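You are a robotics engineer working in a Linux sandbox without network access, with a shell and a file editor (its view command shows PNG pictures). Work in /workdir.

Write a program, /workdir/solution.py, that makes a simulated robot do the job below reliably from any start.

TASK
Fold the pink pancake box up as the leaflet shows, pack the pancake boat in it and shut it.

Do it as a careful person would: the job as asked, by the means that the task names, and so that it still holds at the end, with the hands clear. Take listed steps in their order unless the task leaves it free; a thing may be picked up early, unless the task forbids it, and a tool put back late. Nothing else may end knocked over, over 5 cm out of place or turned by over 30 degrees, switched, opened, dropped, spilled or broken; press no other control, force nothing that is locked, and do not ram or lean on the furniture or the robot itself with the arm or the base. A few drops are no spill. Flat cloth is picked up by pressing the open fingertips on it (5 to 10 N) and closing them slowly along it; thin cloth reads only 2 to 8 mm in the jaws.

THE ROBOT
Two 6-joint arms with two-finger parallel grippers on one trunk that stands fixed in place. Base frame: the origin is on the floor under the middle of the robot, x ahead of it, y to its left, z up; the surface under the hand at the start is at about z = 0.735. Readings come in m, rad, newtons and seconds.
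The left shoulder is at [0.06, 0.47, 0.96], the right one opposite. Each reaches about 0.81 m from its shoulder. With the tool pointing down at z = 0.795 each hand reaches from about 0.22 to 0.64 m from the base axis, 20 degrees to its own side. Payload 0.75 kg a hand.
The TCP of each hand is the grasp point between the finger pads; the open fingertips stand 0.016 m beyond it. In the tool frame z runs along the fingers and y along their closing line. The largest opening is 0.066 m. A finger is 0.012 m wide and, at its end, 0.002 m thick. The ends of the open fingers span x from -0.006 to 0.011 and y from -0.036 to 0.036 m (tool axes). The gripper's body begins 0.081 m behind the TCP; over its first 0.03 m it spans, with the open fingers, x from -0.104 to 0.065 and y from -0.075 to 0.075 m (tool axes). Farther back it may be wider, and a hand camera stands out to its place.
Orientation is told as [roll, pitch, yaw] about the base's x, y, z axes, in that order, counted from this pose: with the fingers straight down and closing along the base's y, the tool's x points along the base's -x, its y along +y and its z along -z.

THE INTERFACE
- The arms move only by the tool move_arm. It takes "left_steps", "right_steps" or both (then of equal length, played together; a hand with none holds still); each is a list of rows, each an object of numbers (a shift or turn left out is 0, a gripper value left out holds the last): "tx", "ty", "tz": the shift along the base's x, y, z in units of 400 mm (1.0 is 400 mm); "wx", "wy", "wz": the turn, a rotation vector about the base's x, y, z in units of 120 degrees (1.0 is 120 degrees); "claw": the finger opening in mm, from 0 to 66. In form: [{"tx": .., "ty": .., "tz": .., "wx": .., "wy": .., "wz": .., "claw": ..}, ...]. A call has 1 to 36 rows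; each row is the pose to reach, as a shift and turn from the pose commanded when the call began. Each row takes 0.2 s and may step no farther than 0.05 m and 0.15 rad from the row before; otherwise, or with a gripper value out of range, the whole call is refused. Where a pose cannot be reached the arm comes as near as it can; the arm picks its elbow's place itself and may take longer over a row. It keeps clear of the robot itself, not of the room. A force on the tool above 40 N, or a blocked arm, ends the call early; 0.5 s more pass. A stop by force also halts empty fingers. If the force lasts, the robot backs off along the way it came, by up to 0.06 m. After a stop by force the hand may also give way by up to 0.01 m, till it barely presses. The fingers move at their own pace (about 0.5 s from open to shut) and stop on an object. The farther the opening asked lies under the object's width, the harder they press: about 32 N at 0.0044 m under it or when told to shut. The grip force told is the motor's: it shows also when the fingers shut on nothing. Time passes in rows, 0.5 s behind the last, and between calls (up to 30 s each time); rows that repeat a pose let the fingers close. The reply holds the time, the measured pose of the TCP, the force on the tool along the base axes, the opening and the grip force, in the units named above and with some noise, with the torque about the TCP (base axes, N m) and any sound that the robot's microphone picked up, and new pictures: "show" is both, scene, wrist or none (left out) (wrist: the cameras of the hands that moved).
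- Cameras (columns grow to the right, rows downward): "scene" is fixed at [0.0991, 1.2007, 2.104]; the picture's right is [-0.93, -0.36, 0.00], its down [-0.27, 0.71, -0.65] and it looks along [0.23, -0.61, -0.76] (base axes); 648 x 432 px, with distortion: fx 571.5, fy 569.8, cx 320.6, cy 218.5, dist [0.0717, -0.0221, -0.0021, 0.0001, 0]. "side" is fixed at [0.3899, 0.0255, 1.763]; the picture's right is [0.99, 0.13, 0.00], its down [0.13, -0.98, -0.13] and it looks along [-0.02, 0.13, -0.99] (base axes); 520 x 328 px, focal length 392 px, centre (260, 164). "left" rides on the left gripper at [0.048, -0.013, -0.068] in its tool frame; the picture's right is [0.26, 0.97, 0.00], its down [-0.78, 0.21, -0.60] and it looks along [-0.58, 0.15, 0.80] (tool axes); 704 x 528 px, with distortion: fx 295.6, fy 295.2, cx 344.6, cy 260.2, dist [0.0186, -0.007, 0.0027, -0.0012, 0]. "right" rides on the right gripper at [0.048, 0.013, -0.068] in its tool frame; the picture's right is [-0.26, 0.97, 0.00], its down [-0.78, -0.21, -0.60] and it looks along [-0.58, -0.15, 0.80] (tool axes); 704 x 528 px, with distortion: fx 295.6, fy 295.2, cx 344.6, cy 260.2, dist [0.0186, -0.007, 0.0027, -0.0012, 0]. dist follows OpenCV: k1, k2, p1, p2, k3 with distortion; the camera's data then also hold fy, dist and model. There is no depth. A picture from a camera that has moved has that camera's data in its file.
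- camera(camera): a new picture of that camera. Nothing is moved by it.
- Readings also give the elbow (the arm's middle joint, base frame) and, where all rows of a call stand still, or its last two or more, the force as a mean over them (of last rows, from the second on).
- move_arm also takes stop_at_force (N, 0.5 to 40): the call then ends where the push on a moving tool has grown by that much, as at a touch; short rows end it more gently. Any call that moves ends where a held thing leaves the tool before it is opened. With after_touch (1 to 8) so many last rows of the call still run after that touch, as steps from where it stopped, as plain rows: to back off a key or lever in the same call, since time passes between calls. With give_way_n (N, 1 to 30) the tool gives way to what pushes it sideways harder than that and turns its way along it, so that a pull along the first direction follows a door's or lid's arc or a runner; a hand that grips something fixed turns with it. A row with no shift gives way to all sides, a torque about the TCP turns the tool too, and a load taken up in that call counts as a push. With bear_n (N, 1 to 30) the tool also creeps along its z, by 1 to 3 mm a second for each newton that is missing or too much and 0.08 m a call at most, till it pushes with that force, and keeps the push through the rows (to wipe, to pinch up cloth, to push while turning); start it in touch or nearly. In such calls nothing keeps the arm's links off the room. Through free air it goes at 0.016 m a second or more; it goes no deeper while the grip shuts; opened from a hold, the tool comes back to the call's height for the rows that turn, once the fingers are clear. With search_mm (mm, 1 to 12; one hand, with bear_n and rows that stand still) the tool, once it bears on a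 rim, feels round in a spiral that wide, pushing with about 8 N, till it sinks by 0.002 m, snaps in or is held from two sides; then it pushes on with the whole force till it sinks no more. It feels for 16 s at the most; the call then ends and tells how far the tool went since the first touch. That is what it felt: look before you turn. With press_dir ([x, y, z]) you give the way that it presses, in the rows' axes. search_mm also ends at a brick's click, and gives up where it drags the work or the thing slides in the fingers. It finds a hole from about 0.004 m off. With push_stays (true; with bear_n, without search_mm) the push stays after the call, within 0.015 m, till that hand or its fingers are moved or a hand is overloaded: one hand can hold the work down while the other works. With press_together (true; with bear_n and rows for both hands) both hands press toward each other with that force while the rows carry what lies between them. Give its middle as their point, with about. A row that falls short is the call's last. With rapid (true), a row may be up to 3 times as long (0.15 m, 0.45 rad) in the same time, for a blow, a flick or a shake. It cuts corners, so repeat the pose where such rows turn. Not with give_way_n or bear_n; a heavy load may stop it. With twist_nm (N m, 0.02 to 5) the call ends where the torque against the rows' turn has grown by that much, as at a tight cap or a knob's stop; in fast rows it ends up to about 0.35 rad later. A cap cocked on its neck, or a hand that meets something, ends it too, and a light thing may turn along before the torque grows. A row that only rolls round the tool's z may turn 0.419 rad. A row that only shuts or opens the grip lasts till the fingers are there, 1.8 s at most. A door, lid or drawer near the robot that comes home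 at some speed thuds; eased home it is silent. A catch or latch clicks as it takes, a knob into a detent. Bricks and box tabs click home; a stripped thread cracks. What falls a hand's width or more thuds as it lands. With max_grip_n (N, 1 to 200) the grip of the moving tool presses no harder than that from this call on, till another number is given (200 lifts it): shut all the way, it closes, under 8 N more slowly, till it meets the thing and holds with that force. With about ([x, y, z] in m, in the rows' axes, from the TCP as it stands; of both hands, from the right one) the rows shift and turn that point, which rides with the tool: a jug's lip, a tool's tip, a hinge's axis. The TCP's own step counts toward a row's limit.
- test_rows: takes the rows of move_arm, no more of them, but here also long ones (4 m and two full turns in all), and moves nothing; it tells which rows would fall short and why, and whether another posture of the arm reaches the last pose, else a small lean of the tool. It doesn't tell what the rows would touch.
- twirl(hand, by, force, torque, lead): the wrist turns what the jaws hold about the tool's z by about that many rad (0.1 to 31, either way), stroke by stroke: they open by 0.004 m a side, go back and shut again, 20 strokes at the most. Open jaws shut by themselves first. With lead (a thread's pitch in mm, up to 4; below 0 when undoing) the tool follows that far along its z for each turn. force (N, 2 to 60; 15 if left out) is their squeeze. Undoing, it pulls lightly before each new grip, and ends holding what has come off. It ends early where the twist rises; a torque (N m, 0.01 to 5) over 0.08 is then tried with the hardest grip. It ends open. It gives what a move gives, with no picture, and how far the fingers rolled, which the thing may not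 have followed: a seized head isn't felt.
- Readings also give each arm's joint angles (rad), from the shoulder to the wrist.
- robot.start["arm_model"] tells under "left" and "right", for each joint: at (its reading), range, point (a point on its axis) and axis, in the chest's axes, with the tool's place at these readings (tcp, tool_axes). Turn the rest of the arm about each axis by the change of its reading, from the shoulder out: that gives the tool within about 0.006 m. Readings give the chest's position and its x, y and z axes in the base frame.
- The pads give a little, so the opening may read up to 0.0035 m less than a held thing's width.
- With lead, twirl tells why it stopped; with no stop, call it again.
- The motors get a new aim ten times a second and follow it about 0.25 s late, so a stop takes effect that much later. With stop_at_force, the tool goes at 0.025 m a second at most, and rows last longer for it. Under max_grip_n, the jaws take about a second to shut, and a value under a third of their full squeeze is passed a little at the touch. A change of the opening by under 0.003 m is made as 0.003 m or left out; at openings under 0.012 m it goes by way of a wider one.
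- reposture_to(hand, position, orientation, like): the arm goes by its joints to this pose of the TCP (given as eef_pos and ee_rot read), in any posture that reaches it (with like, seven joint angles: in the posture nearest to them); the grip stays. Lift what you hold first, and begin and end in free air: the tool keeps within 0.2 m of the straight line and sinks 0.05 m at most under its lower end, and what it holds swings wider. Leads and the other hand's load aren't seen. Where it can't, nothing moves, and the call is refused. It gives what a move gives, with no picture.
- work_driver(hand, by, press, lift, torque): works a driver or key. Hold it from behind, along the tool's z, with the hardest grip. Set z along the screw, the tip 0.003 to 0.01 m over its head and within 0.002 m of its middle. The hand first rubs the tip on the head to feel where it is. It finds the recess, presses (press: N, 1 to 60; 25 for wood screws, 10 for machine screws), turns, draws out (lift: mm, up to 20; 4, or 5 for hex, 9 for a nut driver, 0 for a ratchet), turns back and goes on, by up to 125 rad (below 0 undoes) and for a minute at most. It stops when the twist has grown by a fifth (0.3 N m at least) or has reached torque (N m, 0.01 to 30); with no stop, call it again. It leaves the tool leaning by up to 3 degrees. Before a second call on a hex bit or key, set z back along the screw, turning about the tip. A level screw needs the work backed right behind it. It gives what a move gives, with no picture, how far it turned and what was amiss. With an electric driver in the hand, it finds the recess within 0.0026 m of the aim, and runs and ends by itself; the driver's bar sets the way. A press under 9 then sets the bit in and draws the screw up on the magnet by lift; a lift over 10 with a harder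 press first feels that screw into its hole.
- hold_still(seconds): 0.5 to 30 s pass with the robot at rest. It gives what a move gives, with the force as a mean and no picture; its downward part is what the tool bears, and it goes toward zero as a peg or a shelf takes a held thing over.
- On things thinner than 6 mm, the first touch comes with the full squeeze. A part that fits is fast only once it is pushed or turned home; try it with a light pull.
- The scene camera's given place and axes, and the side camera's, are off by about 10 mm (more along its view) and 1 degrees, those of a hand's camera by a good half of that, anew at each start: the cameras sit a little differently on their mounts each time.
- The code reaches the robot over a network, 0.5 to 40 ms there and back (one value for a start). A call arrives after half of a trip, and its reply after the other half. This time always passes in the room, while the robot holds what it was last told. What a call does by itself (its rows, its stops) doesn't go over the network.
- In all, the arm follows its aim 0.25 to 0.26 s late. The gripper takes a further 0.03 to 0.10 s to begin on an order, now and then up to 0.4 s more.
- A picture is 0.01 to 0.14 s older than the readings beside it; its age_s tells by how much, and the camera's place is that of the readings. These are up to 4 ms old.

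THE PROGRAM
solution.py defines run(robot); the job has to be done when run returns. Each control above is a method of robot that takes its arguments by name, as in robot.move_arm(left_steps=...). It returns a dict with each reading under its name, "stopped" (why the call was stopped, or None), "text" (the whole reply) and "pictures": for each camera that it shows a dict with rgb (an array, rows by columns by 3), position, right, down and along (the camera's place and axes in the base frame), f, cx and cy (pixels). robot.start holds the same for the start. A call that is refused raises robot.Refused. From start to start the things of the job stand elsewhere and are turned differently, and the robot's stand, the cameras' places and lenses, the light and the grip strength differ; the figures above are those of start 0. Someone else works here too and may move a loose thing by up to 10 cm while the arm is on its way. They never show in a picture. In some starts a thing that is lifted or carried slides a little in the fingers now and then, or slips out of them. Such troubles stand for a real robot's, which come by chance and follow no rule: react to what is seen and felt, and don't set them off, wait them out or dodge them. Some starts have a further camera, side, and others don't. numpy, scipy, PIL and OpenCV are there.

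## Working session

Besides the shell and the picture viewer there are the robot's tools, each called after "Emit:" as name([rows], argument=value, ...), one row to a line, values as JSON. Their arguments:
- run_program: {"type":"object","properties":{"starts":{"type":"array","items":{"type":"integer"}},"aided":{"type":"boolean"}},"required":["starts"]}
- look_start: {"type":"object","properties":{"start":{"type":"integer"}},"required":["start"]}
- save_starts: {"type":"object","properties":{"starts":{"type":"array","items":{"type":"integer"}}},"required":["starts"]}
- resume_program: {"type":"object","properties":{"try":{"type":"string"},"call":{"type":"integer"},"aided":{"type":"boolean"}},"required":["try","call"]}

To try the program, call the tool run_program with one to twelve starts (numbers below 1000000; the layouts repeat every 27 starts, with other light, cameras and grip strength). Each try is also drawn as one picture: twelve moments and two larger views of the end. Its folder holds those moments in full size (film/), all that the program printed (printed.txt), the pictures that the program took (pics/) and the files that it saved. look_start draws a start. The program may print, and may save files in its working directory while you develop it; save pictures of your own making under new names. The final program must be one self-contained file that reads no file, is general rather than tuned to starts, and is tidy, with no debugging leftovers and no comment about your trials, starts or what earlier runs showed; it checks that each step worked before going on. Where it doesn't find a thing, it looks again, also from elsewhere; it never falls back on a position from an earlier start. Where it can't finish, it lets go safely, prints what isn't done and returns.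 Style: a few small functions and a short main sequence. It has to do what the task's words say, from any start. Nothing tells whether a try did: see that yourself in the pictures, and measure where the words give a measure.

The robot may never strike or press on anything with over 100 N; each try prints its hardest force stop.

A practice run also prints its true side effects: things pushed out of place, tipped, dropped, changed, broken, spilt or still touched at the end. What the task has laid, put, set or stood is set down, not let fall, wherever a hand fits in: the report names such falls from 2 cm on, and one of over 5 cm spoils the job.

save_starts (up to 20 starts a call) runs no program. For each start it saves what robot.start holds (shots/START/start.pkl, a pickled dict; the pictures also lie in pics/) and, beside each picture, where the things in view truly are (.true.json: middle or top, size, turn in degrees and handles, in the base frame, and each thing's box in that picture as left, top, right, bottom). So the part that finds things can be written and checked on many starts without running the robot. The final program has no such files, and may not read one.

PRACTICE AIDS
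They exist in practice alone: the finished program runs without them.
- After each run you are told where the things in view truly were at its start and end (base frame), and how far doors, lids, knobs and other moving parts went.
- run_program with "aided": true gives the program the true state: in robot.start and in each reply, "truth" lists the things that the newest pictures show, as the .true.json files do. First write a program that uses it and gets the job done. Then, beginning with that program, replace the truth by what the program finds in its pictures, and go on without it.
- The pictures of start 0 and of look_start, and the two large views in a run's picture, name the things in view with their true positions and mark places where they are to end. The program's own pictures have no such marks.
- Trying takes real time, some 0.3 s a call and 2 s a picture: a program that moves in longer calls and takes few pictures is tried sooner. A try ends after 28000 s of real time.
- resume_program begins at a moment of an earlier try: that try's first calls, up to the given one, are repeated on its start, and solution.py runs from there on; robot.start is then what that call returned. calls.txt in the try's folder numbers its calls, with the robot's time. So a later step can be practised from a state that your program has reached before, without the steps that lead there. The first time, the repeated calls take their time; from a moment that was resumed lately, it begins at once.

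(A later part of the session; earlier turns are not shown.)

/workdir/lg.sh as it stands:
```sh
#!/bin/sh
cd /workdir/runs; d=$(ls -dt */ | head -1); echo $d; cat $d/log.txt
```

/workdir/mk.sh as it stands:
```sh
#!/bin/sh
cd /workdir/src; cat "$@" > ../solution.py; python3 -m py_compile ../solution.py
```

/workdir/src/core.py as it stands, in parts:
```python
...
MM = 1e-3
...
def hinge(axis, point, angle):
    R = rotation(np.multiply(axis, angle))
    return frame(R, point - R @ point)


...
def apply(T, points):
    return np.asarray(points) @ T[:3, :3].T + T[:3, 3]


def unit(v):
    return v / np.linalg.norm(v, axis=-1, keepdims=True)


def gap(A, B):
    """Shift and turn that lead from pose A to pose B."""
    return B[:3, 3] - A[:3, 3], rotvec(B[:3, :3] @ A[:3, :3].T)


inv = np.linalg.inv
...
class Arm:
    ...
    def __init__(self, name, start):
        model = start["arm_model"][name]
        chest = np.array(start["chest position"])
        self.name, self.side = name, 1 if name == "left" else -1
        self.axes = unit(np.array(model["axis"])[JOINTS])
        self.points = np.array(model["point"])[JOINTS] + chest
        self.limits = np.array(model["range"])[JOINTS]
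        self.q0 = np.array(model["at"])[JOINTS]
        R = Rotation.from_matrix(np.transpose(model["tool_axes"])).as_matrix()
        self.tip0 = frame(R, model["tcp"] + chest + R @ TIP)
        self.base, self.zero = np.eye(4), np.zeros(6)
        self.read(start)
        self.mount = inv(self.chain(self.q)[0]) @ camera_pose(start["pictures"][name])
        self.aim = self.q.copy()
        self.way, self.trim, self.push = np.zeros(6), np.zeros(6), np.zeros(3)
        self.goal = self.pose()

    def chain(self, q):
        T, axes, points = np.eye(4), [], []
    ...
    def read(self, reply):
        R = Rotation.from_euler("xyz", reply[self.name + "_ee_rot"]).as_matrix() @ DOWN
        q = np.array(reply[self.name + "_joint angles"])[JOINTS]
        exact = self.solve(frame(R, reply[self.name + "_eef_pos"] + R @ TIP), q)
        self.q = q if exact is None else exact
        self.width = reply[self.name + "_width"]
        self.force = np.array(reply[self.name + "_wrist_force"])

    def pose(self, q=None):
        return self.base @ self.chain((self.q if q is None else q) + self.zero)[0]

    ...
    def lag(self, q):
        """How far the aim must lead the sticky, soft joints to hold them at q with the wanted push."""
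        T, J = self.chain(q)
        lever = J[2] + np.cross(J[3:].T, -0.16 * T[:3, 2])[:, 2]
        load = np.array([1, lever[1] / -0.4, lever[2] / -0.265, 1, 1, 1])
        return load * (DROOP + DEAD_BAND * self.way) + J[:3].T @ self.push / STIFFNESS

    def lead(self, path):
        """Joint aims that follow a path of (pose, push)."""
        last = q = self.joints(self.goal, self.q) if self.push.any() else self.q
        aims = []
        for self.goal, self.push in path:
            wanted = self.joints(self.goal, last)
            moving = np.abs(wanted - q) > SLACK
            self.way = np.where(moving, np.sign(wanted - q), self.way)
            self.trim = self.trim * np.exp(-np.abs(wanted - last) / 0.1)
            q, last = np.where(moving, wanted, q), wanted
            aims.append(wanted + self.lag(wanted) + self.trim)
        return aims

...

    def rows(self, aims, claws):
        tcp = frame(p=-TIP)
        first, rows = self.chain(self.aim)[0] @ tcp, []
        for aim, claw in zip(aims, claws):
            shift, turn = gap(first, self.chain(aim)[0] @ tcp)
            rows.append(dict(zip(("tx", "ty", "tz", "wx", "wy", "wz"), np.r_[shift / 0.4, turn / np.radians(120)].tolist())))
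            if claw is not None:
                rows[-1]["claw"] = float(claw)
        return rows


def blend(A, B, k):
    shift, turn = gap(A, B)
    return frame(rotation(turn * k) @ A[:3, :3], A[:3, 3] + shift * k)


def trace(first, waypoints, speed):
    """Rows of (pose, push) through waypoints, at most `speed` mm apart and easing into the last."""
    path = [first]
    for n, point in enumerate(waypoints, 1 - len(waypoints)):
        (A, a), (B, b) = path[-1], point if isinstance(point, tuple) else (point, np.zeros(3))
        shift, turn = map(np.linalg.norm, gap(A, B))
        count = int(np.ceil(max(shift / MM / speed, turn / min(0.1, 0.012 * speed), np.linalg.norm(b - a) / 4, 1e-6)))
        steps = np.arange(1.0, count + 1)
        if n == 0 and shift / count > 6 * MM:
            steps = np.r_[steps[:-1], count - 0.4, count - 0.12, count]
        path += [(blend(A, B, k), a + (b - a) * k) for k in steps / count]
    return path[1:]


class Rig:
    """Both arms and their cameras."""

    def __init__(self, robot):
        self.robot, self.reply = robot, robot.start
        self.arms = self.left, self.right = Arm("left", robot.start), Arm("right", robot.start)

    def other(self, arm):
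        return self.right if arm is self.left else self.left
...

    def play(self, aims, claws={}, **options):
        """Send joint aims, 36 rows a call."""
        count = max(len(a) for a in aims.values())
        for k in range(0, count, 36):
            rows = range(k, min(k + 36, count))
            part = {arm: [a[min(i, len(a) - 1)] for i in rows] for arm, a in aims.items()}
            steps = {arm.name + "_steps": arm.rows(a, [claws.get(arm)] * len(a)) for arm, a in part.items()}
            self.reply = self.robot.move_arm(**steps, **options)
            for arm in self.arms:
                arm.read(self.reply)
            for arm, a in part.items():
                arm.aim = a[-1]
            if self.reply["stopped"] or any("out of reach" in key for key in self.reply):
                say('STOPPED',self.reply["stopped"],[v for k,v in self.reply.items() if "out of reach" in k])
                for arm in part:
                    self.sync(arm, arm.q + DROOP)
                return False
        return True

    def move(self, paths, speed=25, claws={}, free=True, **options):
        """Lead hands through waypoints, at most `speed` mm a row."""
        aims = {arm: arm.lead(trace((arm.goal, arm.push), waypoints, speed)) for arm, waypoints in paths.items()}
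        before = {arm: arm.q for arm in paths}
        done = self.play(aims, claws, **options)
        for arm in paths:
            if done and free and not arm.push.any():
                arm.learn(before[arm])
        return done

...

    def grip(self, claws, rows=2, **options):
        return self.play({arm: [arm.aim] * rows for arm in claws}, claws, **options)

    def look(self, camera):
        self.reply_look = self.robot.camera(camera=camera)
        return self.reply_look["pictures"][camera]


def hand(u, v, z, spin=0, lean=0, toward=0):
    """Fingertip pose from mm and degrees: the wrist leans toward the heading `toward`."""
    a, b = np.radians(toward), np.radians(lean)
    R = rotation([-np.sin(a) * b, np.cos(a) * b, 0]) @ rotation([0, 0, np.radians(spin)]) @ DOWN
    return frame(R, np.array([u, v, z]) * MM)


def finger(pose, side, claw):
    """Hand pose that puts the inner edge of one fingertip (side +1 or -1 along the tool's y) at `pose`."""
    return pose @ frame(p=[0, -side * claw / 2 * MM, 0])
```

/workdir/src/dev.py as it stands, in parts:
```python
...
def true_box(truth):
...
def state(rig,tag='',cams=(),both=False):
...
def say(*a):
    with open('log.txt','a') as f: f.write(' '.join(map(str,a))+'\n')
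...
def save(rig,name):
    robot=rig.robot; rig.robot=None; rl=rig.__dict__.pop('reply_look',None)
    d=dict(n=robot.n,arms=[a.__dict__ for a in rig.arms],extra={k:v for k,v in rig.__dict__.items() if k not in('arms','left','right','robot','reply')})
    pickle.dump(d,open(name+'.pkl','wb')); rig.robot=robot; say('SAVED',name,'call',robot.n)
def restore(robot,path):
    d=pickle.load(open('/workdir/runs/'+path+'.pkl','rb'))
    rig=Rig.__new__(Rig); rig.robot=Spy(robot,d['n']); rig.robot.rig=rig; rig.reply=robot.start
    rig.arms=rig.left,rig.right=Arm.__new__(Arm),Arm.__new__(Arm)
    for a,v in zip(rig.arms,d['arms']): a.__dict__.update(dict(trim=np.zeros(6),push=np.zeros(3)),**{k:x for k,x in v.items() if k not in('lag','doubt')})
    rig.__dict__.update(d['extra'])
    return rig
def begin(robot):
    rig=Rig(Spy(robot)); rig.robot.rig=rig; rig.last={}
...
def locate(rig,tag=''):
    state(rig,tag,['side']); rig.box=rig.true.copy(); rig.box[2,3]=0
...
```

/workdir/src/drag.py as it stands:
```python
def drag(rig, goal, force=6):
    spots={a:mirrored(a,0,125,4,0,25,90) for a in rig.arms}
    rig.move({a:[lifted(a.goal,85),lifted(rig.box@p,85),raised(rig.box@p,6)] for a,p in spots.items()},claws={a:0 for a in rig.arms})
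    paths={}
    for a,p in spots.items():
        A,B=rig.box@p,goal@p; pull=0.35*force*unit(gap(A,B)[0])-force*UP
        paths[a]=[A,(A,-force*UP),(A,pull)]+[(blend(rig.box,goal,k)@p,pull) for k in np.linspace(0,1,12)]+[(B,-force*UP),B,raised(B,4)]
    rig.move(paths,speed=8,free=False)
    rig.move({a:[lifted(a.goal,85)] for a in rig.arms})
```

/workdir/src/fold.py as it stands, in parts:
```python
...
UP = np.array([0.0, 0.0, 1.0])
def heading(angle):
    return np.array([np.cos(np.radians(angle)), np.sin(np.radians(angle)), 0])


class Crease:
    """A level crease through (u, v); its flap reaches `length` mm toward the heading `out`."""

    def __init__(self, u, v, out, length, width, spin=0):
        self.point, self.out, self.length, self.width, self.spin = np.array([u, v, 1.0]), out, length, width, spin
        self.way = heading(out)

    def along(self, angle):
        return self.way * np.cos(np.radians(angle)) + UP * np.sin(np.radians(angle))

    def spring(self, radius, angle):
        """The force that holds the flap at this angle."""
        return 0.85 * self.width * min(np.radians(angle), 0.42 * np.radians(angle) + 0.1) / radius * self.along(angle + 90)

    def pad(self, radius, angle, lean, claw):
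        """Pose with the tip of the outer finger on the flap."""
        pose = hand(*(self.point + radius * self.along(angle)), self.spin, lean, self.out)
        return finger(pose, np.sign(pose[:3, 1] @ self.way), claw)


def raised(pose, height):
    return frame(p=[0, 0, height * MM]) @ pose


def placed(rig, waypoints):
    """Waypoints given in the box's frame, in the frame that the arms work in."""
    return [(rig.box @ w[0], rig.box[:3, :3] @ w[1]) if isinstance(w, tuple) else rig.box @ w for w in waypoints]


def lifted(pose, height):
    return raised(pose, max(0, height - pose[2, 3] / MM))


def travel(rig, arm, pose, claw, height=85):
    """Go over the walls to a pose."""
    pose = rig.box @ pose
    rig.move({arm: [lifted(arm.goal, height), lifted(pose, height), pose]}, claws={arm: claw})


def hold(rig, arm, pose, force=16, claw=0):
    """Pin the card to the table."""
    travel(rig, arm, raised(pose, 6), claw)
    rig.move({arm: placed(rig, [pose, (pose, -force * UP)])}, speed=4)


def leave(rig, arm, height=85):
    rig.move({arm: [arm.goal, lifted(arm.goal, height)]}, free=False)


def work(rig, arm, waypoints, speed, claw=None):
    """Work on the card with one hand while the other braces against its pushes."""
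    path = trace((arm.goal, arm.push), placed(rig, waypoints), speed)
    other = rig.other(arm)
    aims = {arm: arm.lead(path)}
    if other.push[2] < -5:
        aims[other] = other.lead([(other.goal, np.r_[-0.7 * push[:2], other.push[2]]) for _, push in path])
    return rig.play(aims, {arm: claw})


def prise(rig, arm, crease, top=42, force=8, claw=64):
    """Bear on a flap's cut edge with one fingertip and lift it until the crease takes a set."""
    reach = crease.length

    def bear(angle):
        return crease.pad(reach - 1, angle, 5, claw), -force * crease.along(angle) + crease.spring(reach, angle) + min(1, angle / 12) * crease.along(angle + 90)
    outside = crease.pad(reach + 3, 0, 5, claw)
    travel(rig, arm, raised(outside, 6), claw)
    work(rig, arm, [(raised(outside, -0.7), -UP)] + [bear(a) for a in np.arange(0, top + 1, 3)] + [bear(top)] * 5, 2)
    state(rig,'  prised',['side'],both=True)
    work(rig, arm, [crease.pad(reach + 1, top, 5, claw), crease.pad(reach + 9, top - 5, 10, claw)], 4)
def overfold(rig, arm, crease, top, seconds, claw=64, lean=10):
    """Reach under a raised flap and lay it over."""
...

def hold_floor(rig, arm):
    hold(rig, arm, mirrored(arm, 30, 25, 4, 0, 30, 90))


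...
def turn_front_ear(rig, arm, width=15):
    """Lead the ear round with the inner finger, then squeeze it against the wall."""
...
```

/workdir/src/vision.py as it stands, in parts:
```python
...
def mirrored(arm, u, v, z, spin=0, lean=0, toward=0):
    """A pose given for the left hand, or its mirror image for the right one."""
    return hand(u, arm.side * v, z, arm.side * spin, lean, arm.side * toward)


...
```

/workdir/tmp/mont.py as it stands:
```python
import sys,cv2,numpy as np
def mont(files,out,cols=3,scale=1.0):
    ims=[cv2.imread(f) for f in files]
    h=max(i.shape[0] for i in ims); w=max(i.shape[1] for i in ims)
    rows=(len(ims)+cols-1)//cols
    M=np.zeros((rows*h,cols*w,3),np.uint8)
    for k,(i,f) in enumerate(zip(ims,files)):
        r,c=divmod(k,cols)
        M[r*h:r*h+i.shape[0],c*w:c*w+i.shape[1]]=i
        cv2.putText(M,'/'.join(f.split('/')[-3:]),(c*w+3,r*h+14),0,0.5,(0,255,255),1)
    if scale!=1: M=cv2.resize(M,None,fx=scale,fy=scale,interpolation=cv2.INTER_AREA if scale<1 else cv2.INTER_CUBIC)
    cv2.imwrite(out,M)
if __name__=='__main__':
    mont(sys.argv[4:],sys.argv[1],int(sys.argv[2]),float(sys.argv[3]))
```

```bash
cd /workdir && ./lg.sh | cut -c1-200; d=$(ls -dt runs/*/ | head -1); python3 tmp/mont.py tmp/a.png 2 0.8 $(ls $d/pics/*right.png | tail -4)
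```

```text
027_start10/
#84  box [48 -1 1] 0.6 t0 LbE=90 RbE=98 Rlidwing=-1 bW=30 | l tip [58 126 84] err [0 1 -1] F [-1 0 -5] | r tip [57 -124 84] err [-1 1 -1] F [0 0 -4]
#88 dragged box [61 1 1] -0.0 t0 LbE=90 RbE=98 Rlidwing=-1 bW=30 | l tip [63 125 84] err [0 0 -1] F [-1 0 -5] | r tip [63 -125 83] err [0 0 -2] F [-1 -1 -5]
#91 held box [61 0 0] -0.0 t0 LbE=90 RbE=98 bW=30 lid=-1 | l tip [93 25 3] err [2 0 -1] F [1 -3 21]
SAVED held call 91
#94 above box [61 0 0] -0.0 t0 LbE=90 RbE=98 bW=30 lid=-1 | r tip [-27 -27 9] err [0 0 -1] F [1 2 3]
#97 down box [61 0 0] -0.0 t0 LbE=90 RbE=98 bW=30 lid=-1 | l tip [93 26 3] err [2 0 -1] F [1 -1 20] | r tip [-27 -29 3] err [0 -2 0] F [0 0 10]
#100 bear box [61 0 0] -0.0 t0 LbE=90 RbE=98 bW=30 lid=-1 | l tip [93 26 3] err [2 0 -1] F [3 0 19] | r tip [-23 -28 3] err [0 -1 0] F [-13 -6 2]
#103 bear 4 box [62 0 0] 0.6 t0 LbE=90 RbE=98 bW=30 fW=2 lid=-1 | l tip [93 26 3] err [2 0 -1] F [3 1 19] | r tip [-22 -28 6] err [1 -1 -2] F [-10 0 -6]
#105 bear 10 box [62 0 0] 0.6 t0 LbE=90 RbE=98 bW=30 fW=6 lid=-1 | l tip [93 26 3] err [2 0 -1] F [3 1 19] | r tip [-22 -29 10] err [0 -2 -4] F [-9 0 -7]
#107 bear 20 box [63 0 0] 1.1 t0 LbE=90 RbE=98 bW=30 lid=-1 | l tip [94 26 3] err [3 0 -1] F [4 1 21] | r tip [10 -39 24] err [30 -12 0] F [2 0 -4] CLEAR 10
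#109 bear 35 box [63 0 0] 1.1 t0 LbE=90 RbE=98 bW=30 lid=-1 | l tip [94 26 3] err [3 0 -1] F [4 1 22] | r tip [17 -39 36] err [30 -12 0] F [2 3 -4] CLEAR 14
```

View /workdir/tmp/a.png

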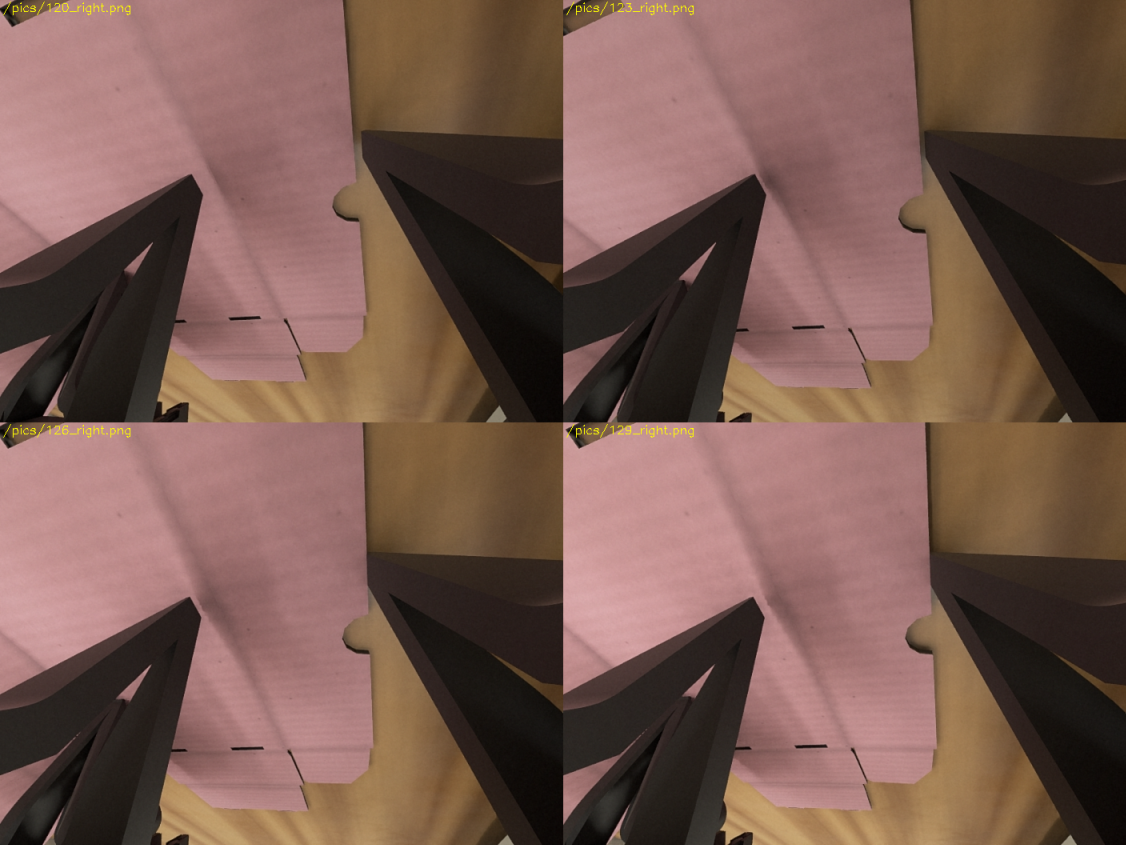

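```bash
cd /workdir && cat > src/exp.py <<'EOF'
def run(robot):
    rig=restore(robot,'027_start10/held'); L,R=rig.arms
    arm=R; crease=Crease(-59,-27,180,57.8,190,90); claw=64; reach=crease.length
    for force,lean,steps in ((8,5,(0,3,6,8,10,12,14,14,14)),(14,5,(0,4,8,12,14,14,14)),(8,1,(0,4,8,12,14,14,14)),(8,14,(0,4,8,12,14,14,14)),(5,5,(0,4,8,12,14,14,14))):
        def bear(angle):
            return crease.pad(reach - 1, angle, lean, claw), -force * crease.along(angle) + crease.spring(reach, angle) + min(1, angle / 12) * crease.along(angle + 90)
        outside = crease.pad(reach + 3, 0, lean, claw)
        travel(rig, arm, raised(outside, 6), claw, 25)
        work(rig, arm, [(raised(outside, -0.7), -UP)],2)
        say('force',force,'lean',lean)
        for a in steps:
            work(rig, arm, [bear(a)],2); rig.look('side')
            T={t['name']:t for t in rig.reply_look['truth']}; w=T['pink pancake box front wall']['now']
            B=inv(rig.W)@true_box(T.values())
            tip=apply(inv(B)@arm.pose(),[0,np.sign(arm.pose()[0,1])*-arm.width/2,0])/MM-[-59,0,.5]
            say('  cmd %d wall %.1f  radial %.1f  normal %.1f  F %s'%(a,w,tip@crease.along(w),tip@crease.along(w+90),arm.force.round()))
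            if tip@crease.along(w)<50: break
        work(rig,arm,[crease.pad(reach+5,15,lean,claw)],6); locate(rig)
EOF
./mk.sh core.py vision.py fold.py dev.py drag.py exp.py
```

```text
(no output)
```

Emit:
resume_program(try="027_start10", call=91, aided=true)

```text
start 10: the program ran to its end; ended at 220 s after 80 calls; force stops 0; side effects: pancake box is still touched; picture: runs/028_start10/film.png
truly, at the start (base frame, m): pink pancake box middle [0.305, 0.002, 0.736], turned -92.0 degrees; pancake boat middle [0.484, -0.24, 0.753], turned 55.0 degrees; pink pancake box inside top [0.309, 0.001, 0.738], turned -92.0 degrees; pink pancake box left outer wall middle [0.309, 0.129, 0.736], turned to -0.0 degrees (shut 90.0, open 0.0); pink pancake box left back ear middle [0.395, 0.12, 0.736], turned to 0.0 degrees (shut 90.0, open 0.0); pink pancake box left wall top middle [0.31, 0.161, 0.736], turned to 0.0 degrees (shut 90.0, open 0.0); pink pancake box left inner wall middle [0.311, 0.193, 0.736], turned to 0.0 degrees (shut 90.0, open 0.0); pink pancake box right inner wall middle [0.3, -0.19, 0.736], turned to 0.0 degrees (shut 90.0, open 0.0); pink pancake box back wall middle [0.393, -0.001, 0.736], turned to -0.0 degrees (shut 90.0, open 0.0); pink pancake box left front ear middle [0.222, 0.125, 0.736], turned to -0.0 degrees (shut 90.0, open 0.0); pink pancake box right wall top middle [0.301, -0.158, 0.736], turned to 0.0 degrees (shut 90.0, open 0.0); pink pancake box left lid wing middle [0.484, 0.105, 0.736], turned to 0.0 degrees (shut 90.0, open 0.0); pink pancake box right outer wall middle [0.302, -0.126, 0.736], turned to -0.0 degrees (shut 90.0, open 0.0); pink pancake box front wall middle [0.218, 0.004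, 0.736], turned to 0.0 degrees (shut 90.0, open 0.0); pink pancake box right back ear middle [0.389, -0.122, 0.736], turned to 0.0 degrees (shut 90.0, open 0.0); pink pancake box lid middle [0.48, -0.003, 0.736], turned to -0.0 degrees (shut 90.0, open 0.0)
truly, at the end (base frame, m): pink pancake box middle [0.38, -0.002, 0.736], turned -87.0 degrees; pancake boat middle [0.484, -0.24, 0.753], turned 55.0 degrees; pink pancake box inside top [0.384, -0.001, 0.738], turned -87.0 degrees; pink pancake box front wall middle [0.293, -0.007, 0.737], turned to 0.0 degrees (shut 90.0, open 0.0); pink pancake box back wall middle [0.464, 0.003, 0.751], turned to 30.4 degrees (shut 90.0, open 0.0); pink pancake box left back ear middle [0.444, 0.097, 0.773], turned to 89.8 degrees (shut 90.0, open 0.0); pink pancake box left outer wall middle [0.373, 0.126, 0.737], turned to 0.2 degrees (shut 90.0, open 0.0); pink pancake box right front ear middle [0.301, -0.127, 0.737], turned to 0.0 degrees (shut 90.0, open 0.0); pink pancake box left wall top middle [0.371, 0.158, 0.737], turned to 0.2 degrees (shut 90.0, open 0.0); pink pancake box right back ear middle [0.455, -0.089, 0.773], turned to 98.1 degrees (shut 90.0, open 0.0); pink pancake box right outer wall middle [0.387, -0.129, 0.737], turned to 0.1 degrees (shut 90.0, open 0.0); pink pancake box left front ear middle [0.287, 0.114, 0.737], turned to 0.2 degrees (shut 90.0, open 0.0); pink pancake box lid middle [0.539, 0.008, 0.794], turned to -0.9 degrees (shut 90.0, open 0.0); pink pancake box left lid wing middle [0.534, 0.116, 0.795], turned to 0.2 degrees (shut 90.0, open 0.0); pink pancake box left inner wall middle [0.369, 0.19, 0.737], turned to 0.0 degrees (shut 90.0, open 0.0); pink pancake box right wall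 top middle [0.389, -0.161, 0.737], turned to 0.0 degrees (shut 90.0, open 0.0)
truly, parts that move: pink pancake box left outer wall turns from 90 (shut) to 0 (open) degrees: -0 at the start, -0 to 0.2 on the way, 0.2 at the end; pink pancake box left back ear turns from 90 (shut) to 0 (open) degrees: 0 at the start, 0 to 89.8 on the way, 89.8 at the end; pink pancake box left wall top turns from 90 (shut) to 0 (open) degrees: 0 at the start, 0 to 0.2 on the way, 0.2 at the end; pink pancake box left inner wall turns from 90 (shut) to 0 (open) degrees: 0 at the start, 0 to 0 on the way, 0 at the end; pink pancake box right inner wall turns from 90 (shut) to 0 (open) degrees: 0 at the start, 0 to 0 on the way, -0 at the end; pink pancake box back wall turns from 90 (shut) to 0 (open) degrees: -0 at the start, -0 to 30.4 on the way, 30.4 at the end; pink pancake box left front ear turns from 90 (shut) to 0 (open) degrees: -0 at the start, -0 to 0.2 on the way, 0.2 at the end; pink pancake box right wall top turns from 90 (shut) to 0 (open) degrees: 0 at the start, 0 to 0.1 on the way, 0 at the end
```

```bash
cd /workdir && ./lg.sh | cut -c1-110
```

```text
028_start10/
force 8 lean 5
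  cmd 0 wall 0.0  radial 57.9  normal 0.1  F [-12.  -4.   4.]
  cmd 3 wall 1.3  radial 58.3  normal -0.2  F [-9.  0. -6.]
  cmd 6 wall 3.5  radial 58.4  normal 0.1  F [-8.  1. -6.]
  cmd 8 wall 4.9  radial 58.2  normal -0.1  F [-8.  2. -6.]
  cmd 10 wall 6.1  radial 58.3  normal 0.3  F [-9.  1. -6.]
  cmd 12 wall 7.2  radial 58.1  normal -0.2  F [-10.   2.  -6.]
  cmd 14 wall 9.4  radial 57.9  normal -0.0  F [-9.  3. -7.]
  cmd 14 wall 9.7  radial 57.9  normal -0.0  F [-8.  3. -7.]
  cmd 14 wall 10.0  radial 57.8  normal -0.1  F [-8.  4. -6.]
#113  box [62 0 0] 0.6 t0 LbE=90 RbE=98 bW=30 lid=-1 | l tip [94 26 3] err [3 0 -1] F [-4 2 22] | r tip [-27 -
force 14 lean 5
  cmd 0 wall 0.0  radial 58.2  normal 0.2  F [-20. -11.   4.]
  cmd 4 wall 0.1  radial 57.8  normal 0.7  F [-12.   0.  -5.]
  cmd 8 wall 1.7  radial 57.5  normal 0.7  F [-12.   4.  -6.]
  cmd 12 wall 4.8  radial 57.6  normal 0.8  F [-10.   4.  -7.]
  cmd 14 wall 6.1  radial 57.5  normal 0.8  F [-11.   4.  -7.]
  cmd 14 wall 6.4  radial 57.4  normal 0.7  F [-11.   3.  -5.]
  cmd 14 wall 6.6  radial 57.5  normal 0.7  F [-11.   3.  -6.]
#131  box [72 -1 0] 4.0 t0 LbE=90 RbE=98 bW=30 lid=-1 | l tip [93 26 3] err [2 1 -1] F [-3 5 26] | r tip [-27 
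force 8 lean 1
  cmd 0 wall -0.0  radial 57.9  normal 0.8  F [-11.  -3.   6.]
  cmd 4 wall 1.4  radial 57.6  normal 1.2  F [-9. -0. -5.]
  cmd 8 wall 5.1  radial 57.7  normal 1.1  F [-7.  2. -7.]
  cmd 12 wall 0.2  radial 24.3  normal 14.3  F [ 0. -1. -4.]
#143  box [73 -1 0] 4.0 t0 LbE=90 RbE=98 bW=30 lid=-1 | l tip [93 26 3] err [2 1 -1] F [-5 5 24] | r tip [-15 
force 8 lean 14
  cmd 0 wall 0.2  radial 57.4  normal -0.0  F [-14. -10.   6.]
  cmd 4 wall 1.1  radial 57.3  normal 0.3  F [-8.  2. -6.]
  cmd 8 wall 3.4  radial 58.0  normal 0.6  F [-8. -1. -6.]
  cmd 12 wall 6.6  radial 58.0  normal 0.9  F [-10.  -1.  -5.]
  cmd 14 wall 0.1  radial 28.2  normal 16.3  F [ 0. -1. -4.]
#157  box [75 -2 0] 5.2 t0 LbE=90 RbE=98 bW=30 lid=-1 | l tip [94 26 3] err [3 1 -1] F [-2 1 19] | r tip [-13 
force 5 lean 5
  cmd 0 wall 0.4  radial 57.9  normal -0.1  F [-9. -7.  0.]
  cmd 4 wall 2.8  radial 57.6  normal -0.1  F [-4.  6. -6.]
  cmd 8 wall 5.8  radial 57.7  normal -0.1  F [-5.  3. -8.]
  cmd 12 wall 9.0  radial 57.9  normal 0.0  F [-3.  4. -7.]
  cmd 14 wall 0.0  radial 39.4  normal 16.7  F [ 2.  0. -4.]
#171  box [75 -2 0] 5.2 t0 LbE=90 RbE=98 bW=30 lid=-1 | l tip [94 26 3] err [3 1 -1] F [-3 2 21] | r tip [-11 
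```

```bash
cd /workdir
python3 - <<'EOF'
s=open('/workdir/src/fold.py').read()
s=s.replace('''def __init__(self, u, v, out, length, width, spin=0):
        self.point, self.out, self.length, self.width, self.spin = np.array([u, v, 1.0]), out, length, width, spin''','''def __init__(self, u, v, out, length, stiffness, spin=0):
        self.point, self.out, self.length, self.stiffness, self.spin = np.array([u, v, 1.0]), out, length, stiffness, spin''')
s=s.replace("return 0.85 * self.width * min(","return self.stiffness / MM * min(")
s=s.replace('''def hold_floor(rig, arm):
    hold(rig, arm, mirrored(arm, 30, 25, 4, 0, 30, 90))''','''def hold_floor(rig, arm, u=14):
    hold(rig, arm, mirrored(arm, u, 20, 4, 0, 30, 90), 22)''')
s+='''

def lift_front(rig, arm):
    """Rock the blank on its back crease, slip a finger under the front wall and bend that up."""
    other, back, front = rig.other(arm), Crease(59, 20 * -arm.side, 0, 58, 0.5), Crease(-59, 76 * arm.side, 180, 58, 0.5)

    def rocker(angle):
        return hand(*(back.point + 48 * back.along(angle) + 2.5 * UP), 0, 30, 90 * other.side)

    def ramp(angle, out=0):
        pose = hand(*(front.point + 46 * front.along(angle) + [0, out * arm.side, 0]), 0, 58, 90 * arm.side)
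        return finger(pose, arm.side, 64)
    travel(rig, arm, ramp(2, 90), 64)
    travel(rig, other, rocker(48), 0)
    work(rig, other, [rocker(21)], 4)
    state(rig,'  rocked',['side'])
    work(rig, arm, [ramp(2)], 10)
    state(rig,'  under',['side'])
    work(rig, other, [rocker(45)], 5)
    hold_floor(rig, other)
    state(rig,'  held',['side','right'])
    work(rig, arm, [(ramp(a), front.spring(46, a)) for a in range(5, 46, 5)], 4)
    state(rig,'  lifted',['side'],both=True)
    rig.robot.hold_still(seconds=3)
    work(rig, arm, [ramp(30), ramp(15), ramp(15, 90)], 10)
'''
open('/workdir/src/fold.py','w').write(s)
EOF
cat > src/exp.py <<'EOF'
def run(robot):
    rig=restore(robot,'027_start10/held'); L,R=rig.arms
    leave(rig,L); locate(rig)
    lift_front(rig,R); locate(rig,'free')
    save(rig,'lifted')
    front=Crease(-59,-50,180,57.8,.5,90)
    travel(rig,R,front.pad(70,20,10,64),64)
    overfold(rig,R,front,160,8); locate(rig,'free')
    save(rig,'front')
    turn_front_ear(rig,R); state(rig,'free',['side','scene'])
    save(rig,'ear1')
EOF
./mk.sh core.py vision.py fold.py dev.py drag.py exp.py
```

```text
(no output)
```

Emit:
resume_program(try="027_start10", call=91, aided=true)

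```text
start 10: the program ran to its end; ended at 249 s after 38 calls; force stops 2, the hardest at 50 N; side effects: pancake box is still touched; pancake box front is still touched; picture: runs/029_start10/film.png
truly, at the start (base frame, m): pink pancake box middle [0.305, 0.002, 0.736], turned -92.0 degrees; pancake boat middle [0.484, -0.24, 0.753], turned 55.0 degrees; pink pancake box inside top [0.309, 0.001, 0.738], turned -92.0 degrees; pink pancake box left outer wall middle [0.309, 0.129, 0.736], turned to -0.0 degrees (shut 90.0, open 0.0); pink pancake box left back ear middle [0.395, 0.12, 0.736], turned to 0.0 degrees (shut 90.0, open 0.0); pink pancake box left wall top middle [0.31, 0.161, 0.736], turned to 0.0 degrees (shut 90.0, open 0.0); pink pancake box left inner wall middle [0.311, 0.193, 0.736], turned to 0.0 degrees (shut 90.0, open 0.0); pink pancake box right inner wall middle [0.3, -0.19, 0.736], turned to 0.0 degrees (shut 90.0, open 0.0); pink pancake box back wall middle [0.393, -0.001, 0.736], turned to -0.0 degrees (shut 90.0, open 0.0); pink pancake box left front ear middle [0.222, 0.125, 0.736], turned to -0.0 degrees (shut 90.0, open 0.0); pink pancake box right wall top middle [0.301, -0.158, 0.736], turned to 0.0 degrees (shut 90.0, open 0.0); pink pancake box left lid wing middle [0.484, 0.105, 0.736], turned to 0.0 degrees (shut 90.0, open 0.0); pink pancake box right outer wall middle [0.302, -0.126, 0.736], turned to -0.0 degrees (shut 90.0, open 0.0); pink pancake box front wall middle [0.218, 0.004, 0.736], turned to 0.0 degrees (shut 90.0, open 0.0); pink pancake box right back ear middle [0.389, -0.122, 0.736], turned to 0.0 degrees (shut 90.0, open 0.0); pink pancake box lid middle [0.48, -0.003, 0.736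], turned to -0.0 degrees (shut 90.0, open 0.0)
truly, at the end (base frame, m): pink pancake box middle [0.425, 0.072, 0.736], turned -82.0 degrees; pancake boat middle [0.484, -0.24, 0.753], turned 55.0 degrees; pink pancake box front wall middle [0.362, 0.062, 0.765], turned to 82.3 degrees (shut 90.0, open 0.0); pink pancake box right front ear middle [0.361, -0.052, 0.761], turned to -45.1 degrees (shut 90.0, open 0.0); pink pancake box right outer wall middle [0.443, -0.054, 0.737], turned to 0.0 degrees (shut 90.0, open 0.0); pink pancake box right back ear middle [0.508, -0.008, 0.773], turned to 98.0 degrees (shut 90.0, open 0.0); pink pancake box right wall top middle [0.448, -0.086, 0.737], turned to 0.6 degrees (shut 90.0, open 0.0); pink pancake box back wall middle [0.508, 0.084, 0.751], turned to 28.8 degrees (shut 90.0, open 0.0); pink pancake box left front ear middle [0.328, 0.173, 0.762], turned to -42.8 degrees (shut 90.0, open 0.0); pink pancake box right inner wall middle [0.453, -0.118, 0.737], turned to -0.0 degrees (shut 90.0, open 0.0); pink pancake box left outer wall middle [0.406, 0.198, 0.737], turned to 0.2 degrees (shut 90.0, open 0.0); pink pancake box left back ear middle [0.481, 0.176, 0.773], turned to 89.8 degrees (shut 90.0, open 0.0); pink pancake box left wall top middle [0.401, 0.23, 0.737], turned to 0.4 degrees (shut 90.0, open 0.0); pink pancake box lid middle [0.584, 0.095, 0.791], turned to -1.0 degrees (shut 90.0, open 0.0); pink pancake box right lid wing middle [0.601, -0.012, 0.791], turned to -1.2 degrees (shut 90.0, open 0.0); pink pancake box left inner wall middle [0.396, 0.261, 0.737], turned to -0.0 degrees (shut 90.0, open 0.0)
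truly, parts that move: pink pancake box left outer wall turns from 90 (shut) to 0 (open) degrees: -0 at the start, -0 to 0.2 on the way, 0.2 at the end; pink pancake box left back ear turns from 90 (shut) to 0 (open) degrees: 0 at the start, 0 to 89.8 on the way, 89.8 at the end; pink pancake box left wall top turns from 90 (shut) to 0 (open) degrees: 0 at the start, 0 to 0.4 on the way, 0.4 at the end; pink pancake box left inner wall turns from 90 (shut) to 0 (open) degrees: 0 at the start, 0 to 0 on the way, -0 at the end; pink pancake box right inner wall turns from 90 (shut) to 0 (open) degrees: 0 at the start, 0 to 0 on the way, -0 at the end; pink pancake box back wall turns from 90 (shut) to 0 (open) degrees: -0 at the start, -0 to 30 on the way, 28.8 at the end; pink pancake box left front ear turns from 90 (shut) to 0 (open) degrees: -0 at the start, -78.9 to 0.2 on the way, -42.8 at the end; pink pancake box right wall top turns from 90 (shut) to 0 (open) degrees: 0 at the start, 0 to 0.6 on the way, 0.6 at the end
```

```bash
cd /workdir && ./lg.sh | cut -c1-200
```

```text
029_start10/
#93  box [61 0 1] -0.0 t0 LbE=90 RbE=98 Rlidwing=-1 bW=30 lid=-1 | l tip [94 26 86] err [3 1 1] F [1 -1 -5]
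#97   rocked box [63 0 13] -0.0 t12 LbE=90 RbE=98 Rlidwing=-1 bW=30 lid=-1 | l tip [164 18 21] err [-1 -2 0] F [-8 6 2]
STOPPED stopped in row 5 (right hand): the force on the tool passed its limit at 43 N (the readings are from after the stop); the commanded pose is now the measured one []
#100   under box [63 0 13] -0.0 t12 LbE=90 RbE=98 Rlidwing=-1 bW=30 lid=-1 | r tip [-35 -130 29] err [0 0 0] F [-1 0 0]
#105   held box [61 0 0] -0.0 t0 LbE=90 RbE=98 RfE=5 bW=30 lid=-1 | l tip [76 21 3] err [1 1 -1] F [0 -1 26]
#107   lifted box [61 1 0] -0.0 t0 LbE=90 RbE=98 RfE=33 bW=30 fW=41 lid=-1 | l tip [76 21 3] err [1 1 -1] F [4 0 29] | r tip [-30 -70 46] err [0 -11 -14] F [-7 -8 -13]
#110 free box [61 1 0] -0.0 t0 LbE=90 RbE=98 RfE=16 bW=30 fW=22 lid=-1 | l tip [76 21 3] err [1 1 -1] F [0 1 30] | r tip [-42 -149 39] err [0 1 -1] F [1 3 -4]
SAVED lifted call 110
#113   over box [62 1 0] 0.6 t0 LbE=90 LfE=-78 RbE=98 RfE=-78 Rlidwing=-1 bW=30 fW=162 lid=-1 | l tip [76 22 3] err [1 2 -1] F [3 1 29] | r tip [81 -55 32] err [5 -6 2] F [-9 -7 24] CLEAR 4
#116 free box [62 1 0] 0.6 t0 LbE=90 LfE=-45 RbE=98 RfE=-45 bW=30 fW=96 lid=-1 | l tip [76 22 3] err [1 2 -1] F [-6 8 30] | r tip [1 -49 77] err [0 1 0] F [0 0 -4]
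SAVED front call 116
STOPPED stopped in row 9 (right hand): the force on the tool passed its limit at 50 N (the readings are from after the stop); the commanded pose is now the measured one []
#120   led box [116 68 1] 12.1 t0 LbE=90 LfE=-43 RbE=98 RfE=-51 Rlidwing=-1 bW=28 fW=83 lid=-1 | l tip [80 24 4] err [5 4 0] F [1 0 1] | r tip [18 -65 43] err [11 -3 7] F [-5 -12 12]
#124   squeezed box [118 74 0] 10.3 t0 LbE=90 LfE=-43 RbE=98 RfE=-45 Rlidwing=-1 bW=29 fW=82 lid=-1 | l tip [78 22 4] err [3 2 0] F [1 -1 0] | r tip [8 -59 36] err [-1 1 0] F [5 7 -4]
#129 free box [118 74 0] 10.3 t0 LbE=90 LfE=-43 RbE=98 RfE=-45 Rlidwing=-1 bW=29 fW=82 lid=-1 | r tip [13 -60 85] err [0 0 0] F [-1 0 -4]
SAVED ear1 call 129
```

```bash
cd /workdir
python3 - <<'EOF'
s=open('/workdir/src/core.py').read()
s=s.replace('''        self.goal = self.pose()

    def chain''','''        self.goal, self.claw = self.pose(), 66.0

    def chain''')
s=s.replace('''    def lead(self, path):
        """Joint aims that follow a path of (pose, push)."""''','''    def lead(self, path):
        """Joint aims and openings that follow a path of (pose, push, claw)."""''')
s=s.replace("for self.goal, self.push in path:","for self.goal, self.push, self.claw in path:")
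s=s.replace("aims.append(wanted + self.lag(wanted) + self.trim)","aims.append((wanted + self.lag(wanted) + self.trim, self.claw))")
s=s.replace('''    def rows(self, aims, claws):''','''    def rows(self, aims):''')
s=s.replace('''        for aim, claw in zip(aims, claws):
            shift, turn = gap(first, self.chain(aim)[0] @ tcp)
            rows.append(dict(zip(("tx", "ty", "tz", "wx", "wy", "wz"), np.r_[shift / 0.4, turn / np.radians(120)].tolist())))
            if claw is not None:
                rows[-1]["claw"] = float(claw)
''','''        for aim, claw in aims:
            shift, turn = gap(first, self.chain(aim)[0] @ tcp)
            values = np.r_[shift / 0.4, turn / np.radians(120), claw]
            rows.append(dict(zip(("tx", "ty", "tz", "wx", "wy", "wz", "claw"), values.tolist())))
''')
i=s.index('def trace('); j=s.index('class Rig:')
s=s[:i]+'''def at(pose, push=(0, 0, 0), claw=None):
    """A waypoint: the pose, the force to push with there, and the opening in mm (as before if left out)."""
    return pose if isinstance(pose, tuple) else (pose, np.array(push, float), claw)


def trace(arm, waypoints, speed):
    """Rows through waypoints, at most `speed` mm apart and easing into the last."""
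    path = [(arm.goal, arm.push, arm.claw)]
    for n, point in enumerate(waypoints, 1 - len(waypoints)):
        (A, a, c), (B, b, d) = path[-1], at(point)
        d = c if d is None else d
        shift, turn = map(np.linalg.norm, gap(A, B))
        count = int(np.ceil(max(shift / MM / speed, turn / min(0.1, 0.012 * speed), np.linalg.norm(b - a) / 4, abs(d - c) / 20, 1e-6)))
        steps = np.arange(1.0, count + 1)
        if n == 0 and shift / count > 6 * MM:
            steps = np.r_[steps[:-1], count - 0.4, count - 0.12, count]
        path += [(blend(A, B, k), a + (b - a) * k, c + (d - c) * k) for k in steps / count]
    return path[1:]


'''+s[j:]
s=s.replace("def play(self, aims, claws={}, **options):","def play(self, aims, **options):")
s=s.replace('''arm.rows(a, [claws.get(arm)] * len(a))''','''arm.rows(a)''')
s=s.replace("arm.aim = a[-1]","arm.aim = a[-1][0]")
s=s.replace("def move(self, paths, speed=25, claws={}, free=True, **options):","def move(self, paths, speed=25, free=True, **options):")
s=s.replace("trace((arm.goal, arm.push), waypoints, speed)","trace(arm, waypoints, speed)")
s=s.replace("done = self.play(aims, claws, **options)","done = self.play(aims, **options)")
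s=s.replace('''    def grip(self, claws, rows=2, **options):
        return self.play({arm: [arm.aim] * rows for arm in claws}, claws, **options)''','''    def grip(self, arm, claw, **options):
        arm.claw = claw
        return self.play({arm: [(arm.aim, claw)] * 3}, **options)''')
open('/workdir/src/core.py','w').write(s)

s=open('/workdir/src/dev.py').read()
s=s.replace("    rig.__dict__.update(d['extra'])\n","    rig.__dict__.update(d['extra'])\n    for a in rig.arms: a.__dict__.setdefault('claw',0. if a.width<.004 else round(a.width/MM))\n")
open('/workdir/src/dev.py','w').write(s)

s=open('/workdir/src/fold.py').read()
i=s.index('def placed(')
s=s[:i]+'''def lifted(pose, height):
    return raised(pose, max(0, height - pose[2, 3] / MM))


def placed(rig, waypoints):
    """Waypoints given in the box's frame, in the frame that the arms work in."""
    return [(rig.box @ pose, rig.box[:3, :3] @ push, claw) for pose, push, claw in map(at, waypoints)]


def travel(rig, arm, pose, claw, height=85):
    """Go over the walls to a pose."""
    pose = rig.box @ pose
    rig.move({arm: [lifted(arm.goal, height), at(lifted(pose, height), claw=claw), pose]})


def hold(rig, arm, pose, force=16, claw=0):
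    """Pin the card to the table."""
    travel(rig, arm, raised(pose, 6), claw)
    rig.move({arm: placed(rig, [pose, at(pose, -force * UP)])}, speed=4)


def hold_floor(rig, arm, u=14):
    hold(rig, arm, mirrored(arm, u, 20, 4, 0, 30, 90), 22)


def leave(rig, arm, height=85):
    rig.move({arm: [arm.goal, lifted(arm.goal, height)]}, free=False)


def work(rig, arm, waypoints, speed):
    """Work on the card with one hand while the other braces against its pushes."""
    path = trace(arm, placed(rig, waypoints), speed)
    other = rig.other(arm)
    aims = {arm: arm.lead(path)}
    if other.push[2] < -5:
        aims[other] = other.lead([(other.goal, np.r_[-0.7 * push[:2], other.push[2]], other.claw) for _, push, _ in path])
    return rig.play(aims)


def prise(rig, arm, crease, top=42, force=8, claw=50):
    """Bear on a flap's cut edge with one fingertip and lift it until the crease takes a set."""
    reach = crease.length

    def bear(angle):
        push = -force * crease.along(angle) + min(1.5, angle / 12) * crease.along(angle + 90)
        return at(crease.pad(reach - 1, angle, 5, claw), push)
    outside = crease.pad(reach + 3, 0, 5, claw)
    travel(rig, arm, raised(outside, 6), claw)
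    work(rig, arm, [at(raised(outside, -0.7), -UP)] + [bear(a) for a in np.arange(0, top + 1, 3)] + [bear(top)] * 5, 2)
    state(rig,'  prised',['side'],both=True)
    work(rig, arm, [crease.pad(reach + 1, top, 5, claw), crease.pad(reach + 9, top - 5, 10, claw)], 4)


def overfold(rig, arm, crease, top, seconds, claw=64, lean=10):
    """Reach under a raised flap and lay it over."""
    reach, radius = crease.length, crease.length - 11
    path = [at(crease.pad(reach + 9, 20, lean, claw), claw=claw), crease.pad(reach + 6, 5, lean, claw), crease.pad(reach - 5, 6, lean, claw)]
    arc = [at(crease.pad(radius, a, lean + a / 12, claw), crease.spring(radius, a)) for a in np.r_[np.arange(20, top, 12), top]]
    work(rig, arm, path + arc, 6)
    state(rig,'  over',['side'],both=True)
    rig.robot.hold_still(seconds=seconds)
    back = [crease.pad(radius, a, lean + a / 12, claw) for a in np.arange(top - 15, 60, -15)] + [crease.pad(reach + 20, 65, lean, claw)]
    work(rig, arm, back, 10)


def ear_grip(arm, wall, lean, h, s):
    return hand(*apply(hinge([0, -1, 0], np.array([59, 0, 1.5]), np.radians(wall)), [59 + h, 95 * arm.side, 1.5 + s]), 0, lean, 0)


def lift_front(rig, arm):
    """Rock the blank on its back crease, slip a finger under the front wall and bend that up."""
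    other, back, front = rig.other(arm), Crease(59, 20 * -arm.side, 0, 58, 0.5), Crease(-59, 76 * arm.side, 180, 58, 0.5)

    def rocker(angle):
        return hand(*(back.point + 48 * back.along(angle) + 2.5 * UP), 0, 30, 90 * other.side)

    def ramp(angle, out=0):
        pose = hand(*(front.point + 46 * front.along(angle) + [0, out * arm.side, 0]), 0, 48, 90 * arm.side)
        return finger(pose, arm.side, 64)
    travel(rig, arm, ramp(4, 90), 64)
    travel(rig, other, rocker(48), 0)
    work(rig, other, [rocker(21)], 4)
    state(rig,'  rocked',['side'])
    work(rig, arm, [ramp(4)], 10)
    state(rig,'  under',['side'])
    work(rig, other, [rocker(45)], 5)
    hold_floor(rig, other)
    work(rig, arm, [at(ramp(a), front.spring(46, a)) for a in range(5, 46, 5)], 4)
    state(rig,'  lifted',['side'],both=True)
    rig.robot.hold_still(seconds=3)
    work(rig, arm, [ramp(30), ramp(15), ramp(15, 90)], 10)


def turn_front_ear(rig, arm, width=10):
    """Lead the ear round with the inner finger, then squeeze it against the wall."""
    def peg(angle, claw):
        u, v = np.array([-59, 95]) + 32 * heading(90 - angle)[:2]
        return at(mirrored(arm, u - claw / 2, v, 34, -90, 5, 90), claw=claw)
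    travel(rig, arm, peg(-95, 0)[0], 0)
    work(rig, arm, [peg(a, np.clip(a + 30, 0, 48)) for a in range(-80, 121, 20)], 6)
    state(rig,'  led',['side'])
    work(rig, arm, [peg(135, 30), peg(150, 20), peg(165, width)], 3)
    state(rig,'  squeezed',['side'])
    rig.robot.hold_still(seconds=7)
    work(rig, arm, [peg(150, 24), peg(120, 44), peg(95, 50), peg(65, 50)], 8)
    leave(rig, arm)
'''
open('/workdir/src/fold.py','w').write(s)
EOF
cat > src/drag.py <<'EOF'
def drag(rig, goal, force=6):
    spots={a:mirrored(a,0,125,4,0,25,90) for a in rig.arms}
    rig.move({a:[lifted(a.goal,85),at(lifted(rig.box@p,85),claw=0),raised(rig.box@p,6)] for a,p in spots.items()})
    paths={}
    for a,p in spots.items():
        A,B=rig.box@p,goal@p; pull=0.45*force*unit(gap(A,B)[0])-force*UP
        paths[a]=[A,at(A,-force*UP),at(A,pull)]+[at(blend(rig.box,goal,k)@p,pull) for k in np.linspace(0,1,12)]+[at(B,-force*UP),B,raised(B,4)]
    rig.move(paths,speed=8,free=False)
    rig.move({a:[lifted(a.goal,85)] for a in rig.arms})
EOF
cat > src/exp.py <<'EOF'
def run(robot):
    rig=restore(robot,'029_start10/front'); L,R=rig.arms
    locate(rig)
    turn_front_ear(rig,R); locate(rig,'free')
    save(rig,'ear1')
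    side=Crease(8,-160,-90,58.5,.06)
    prise(rig,R,side,top=54); state(rig,'free',['side'])
    overfold(rig,R,side,160,6,claw=40); state(rig,'free',['side','scene','right'])
    save(rig,'side1')
EOF
./mk.sh core.py vision.py fold.py dev.py drag.py exp.py
```

```text
(no output)
```

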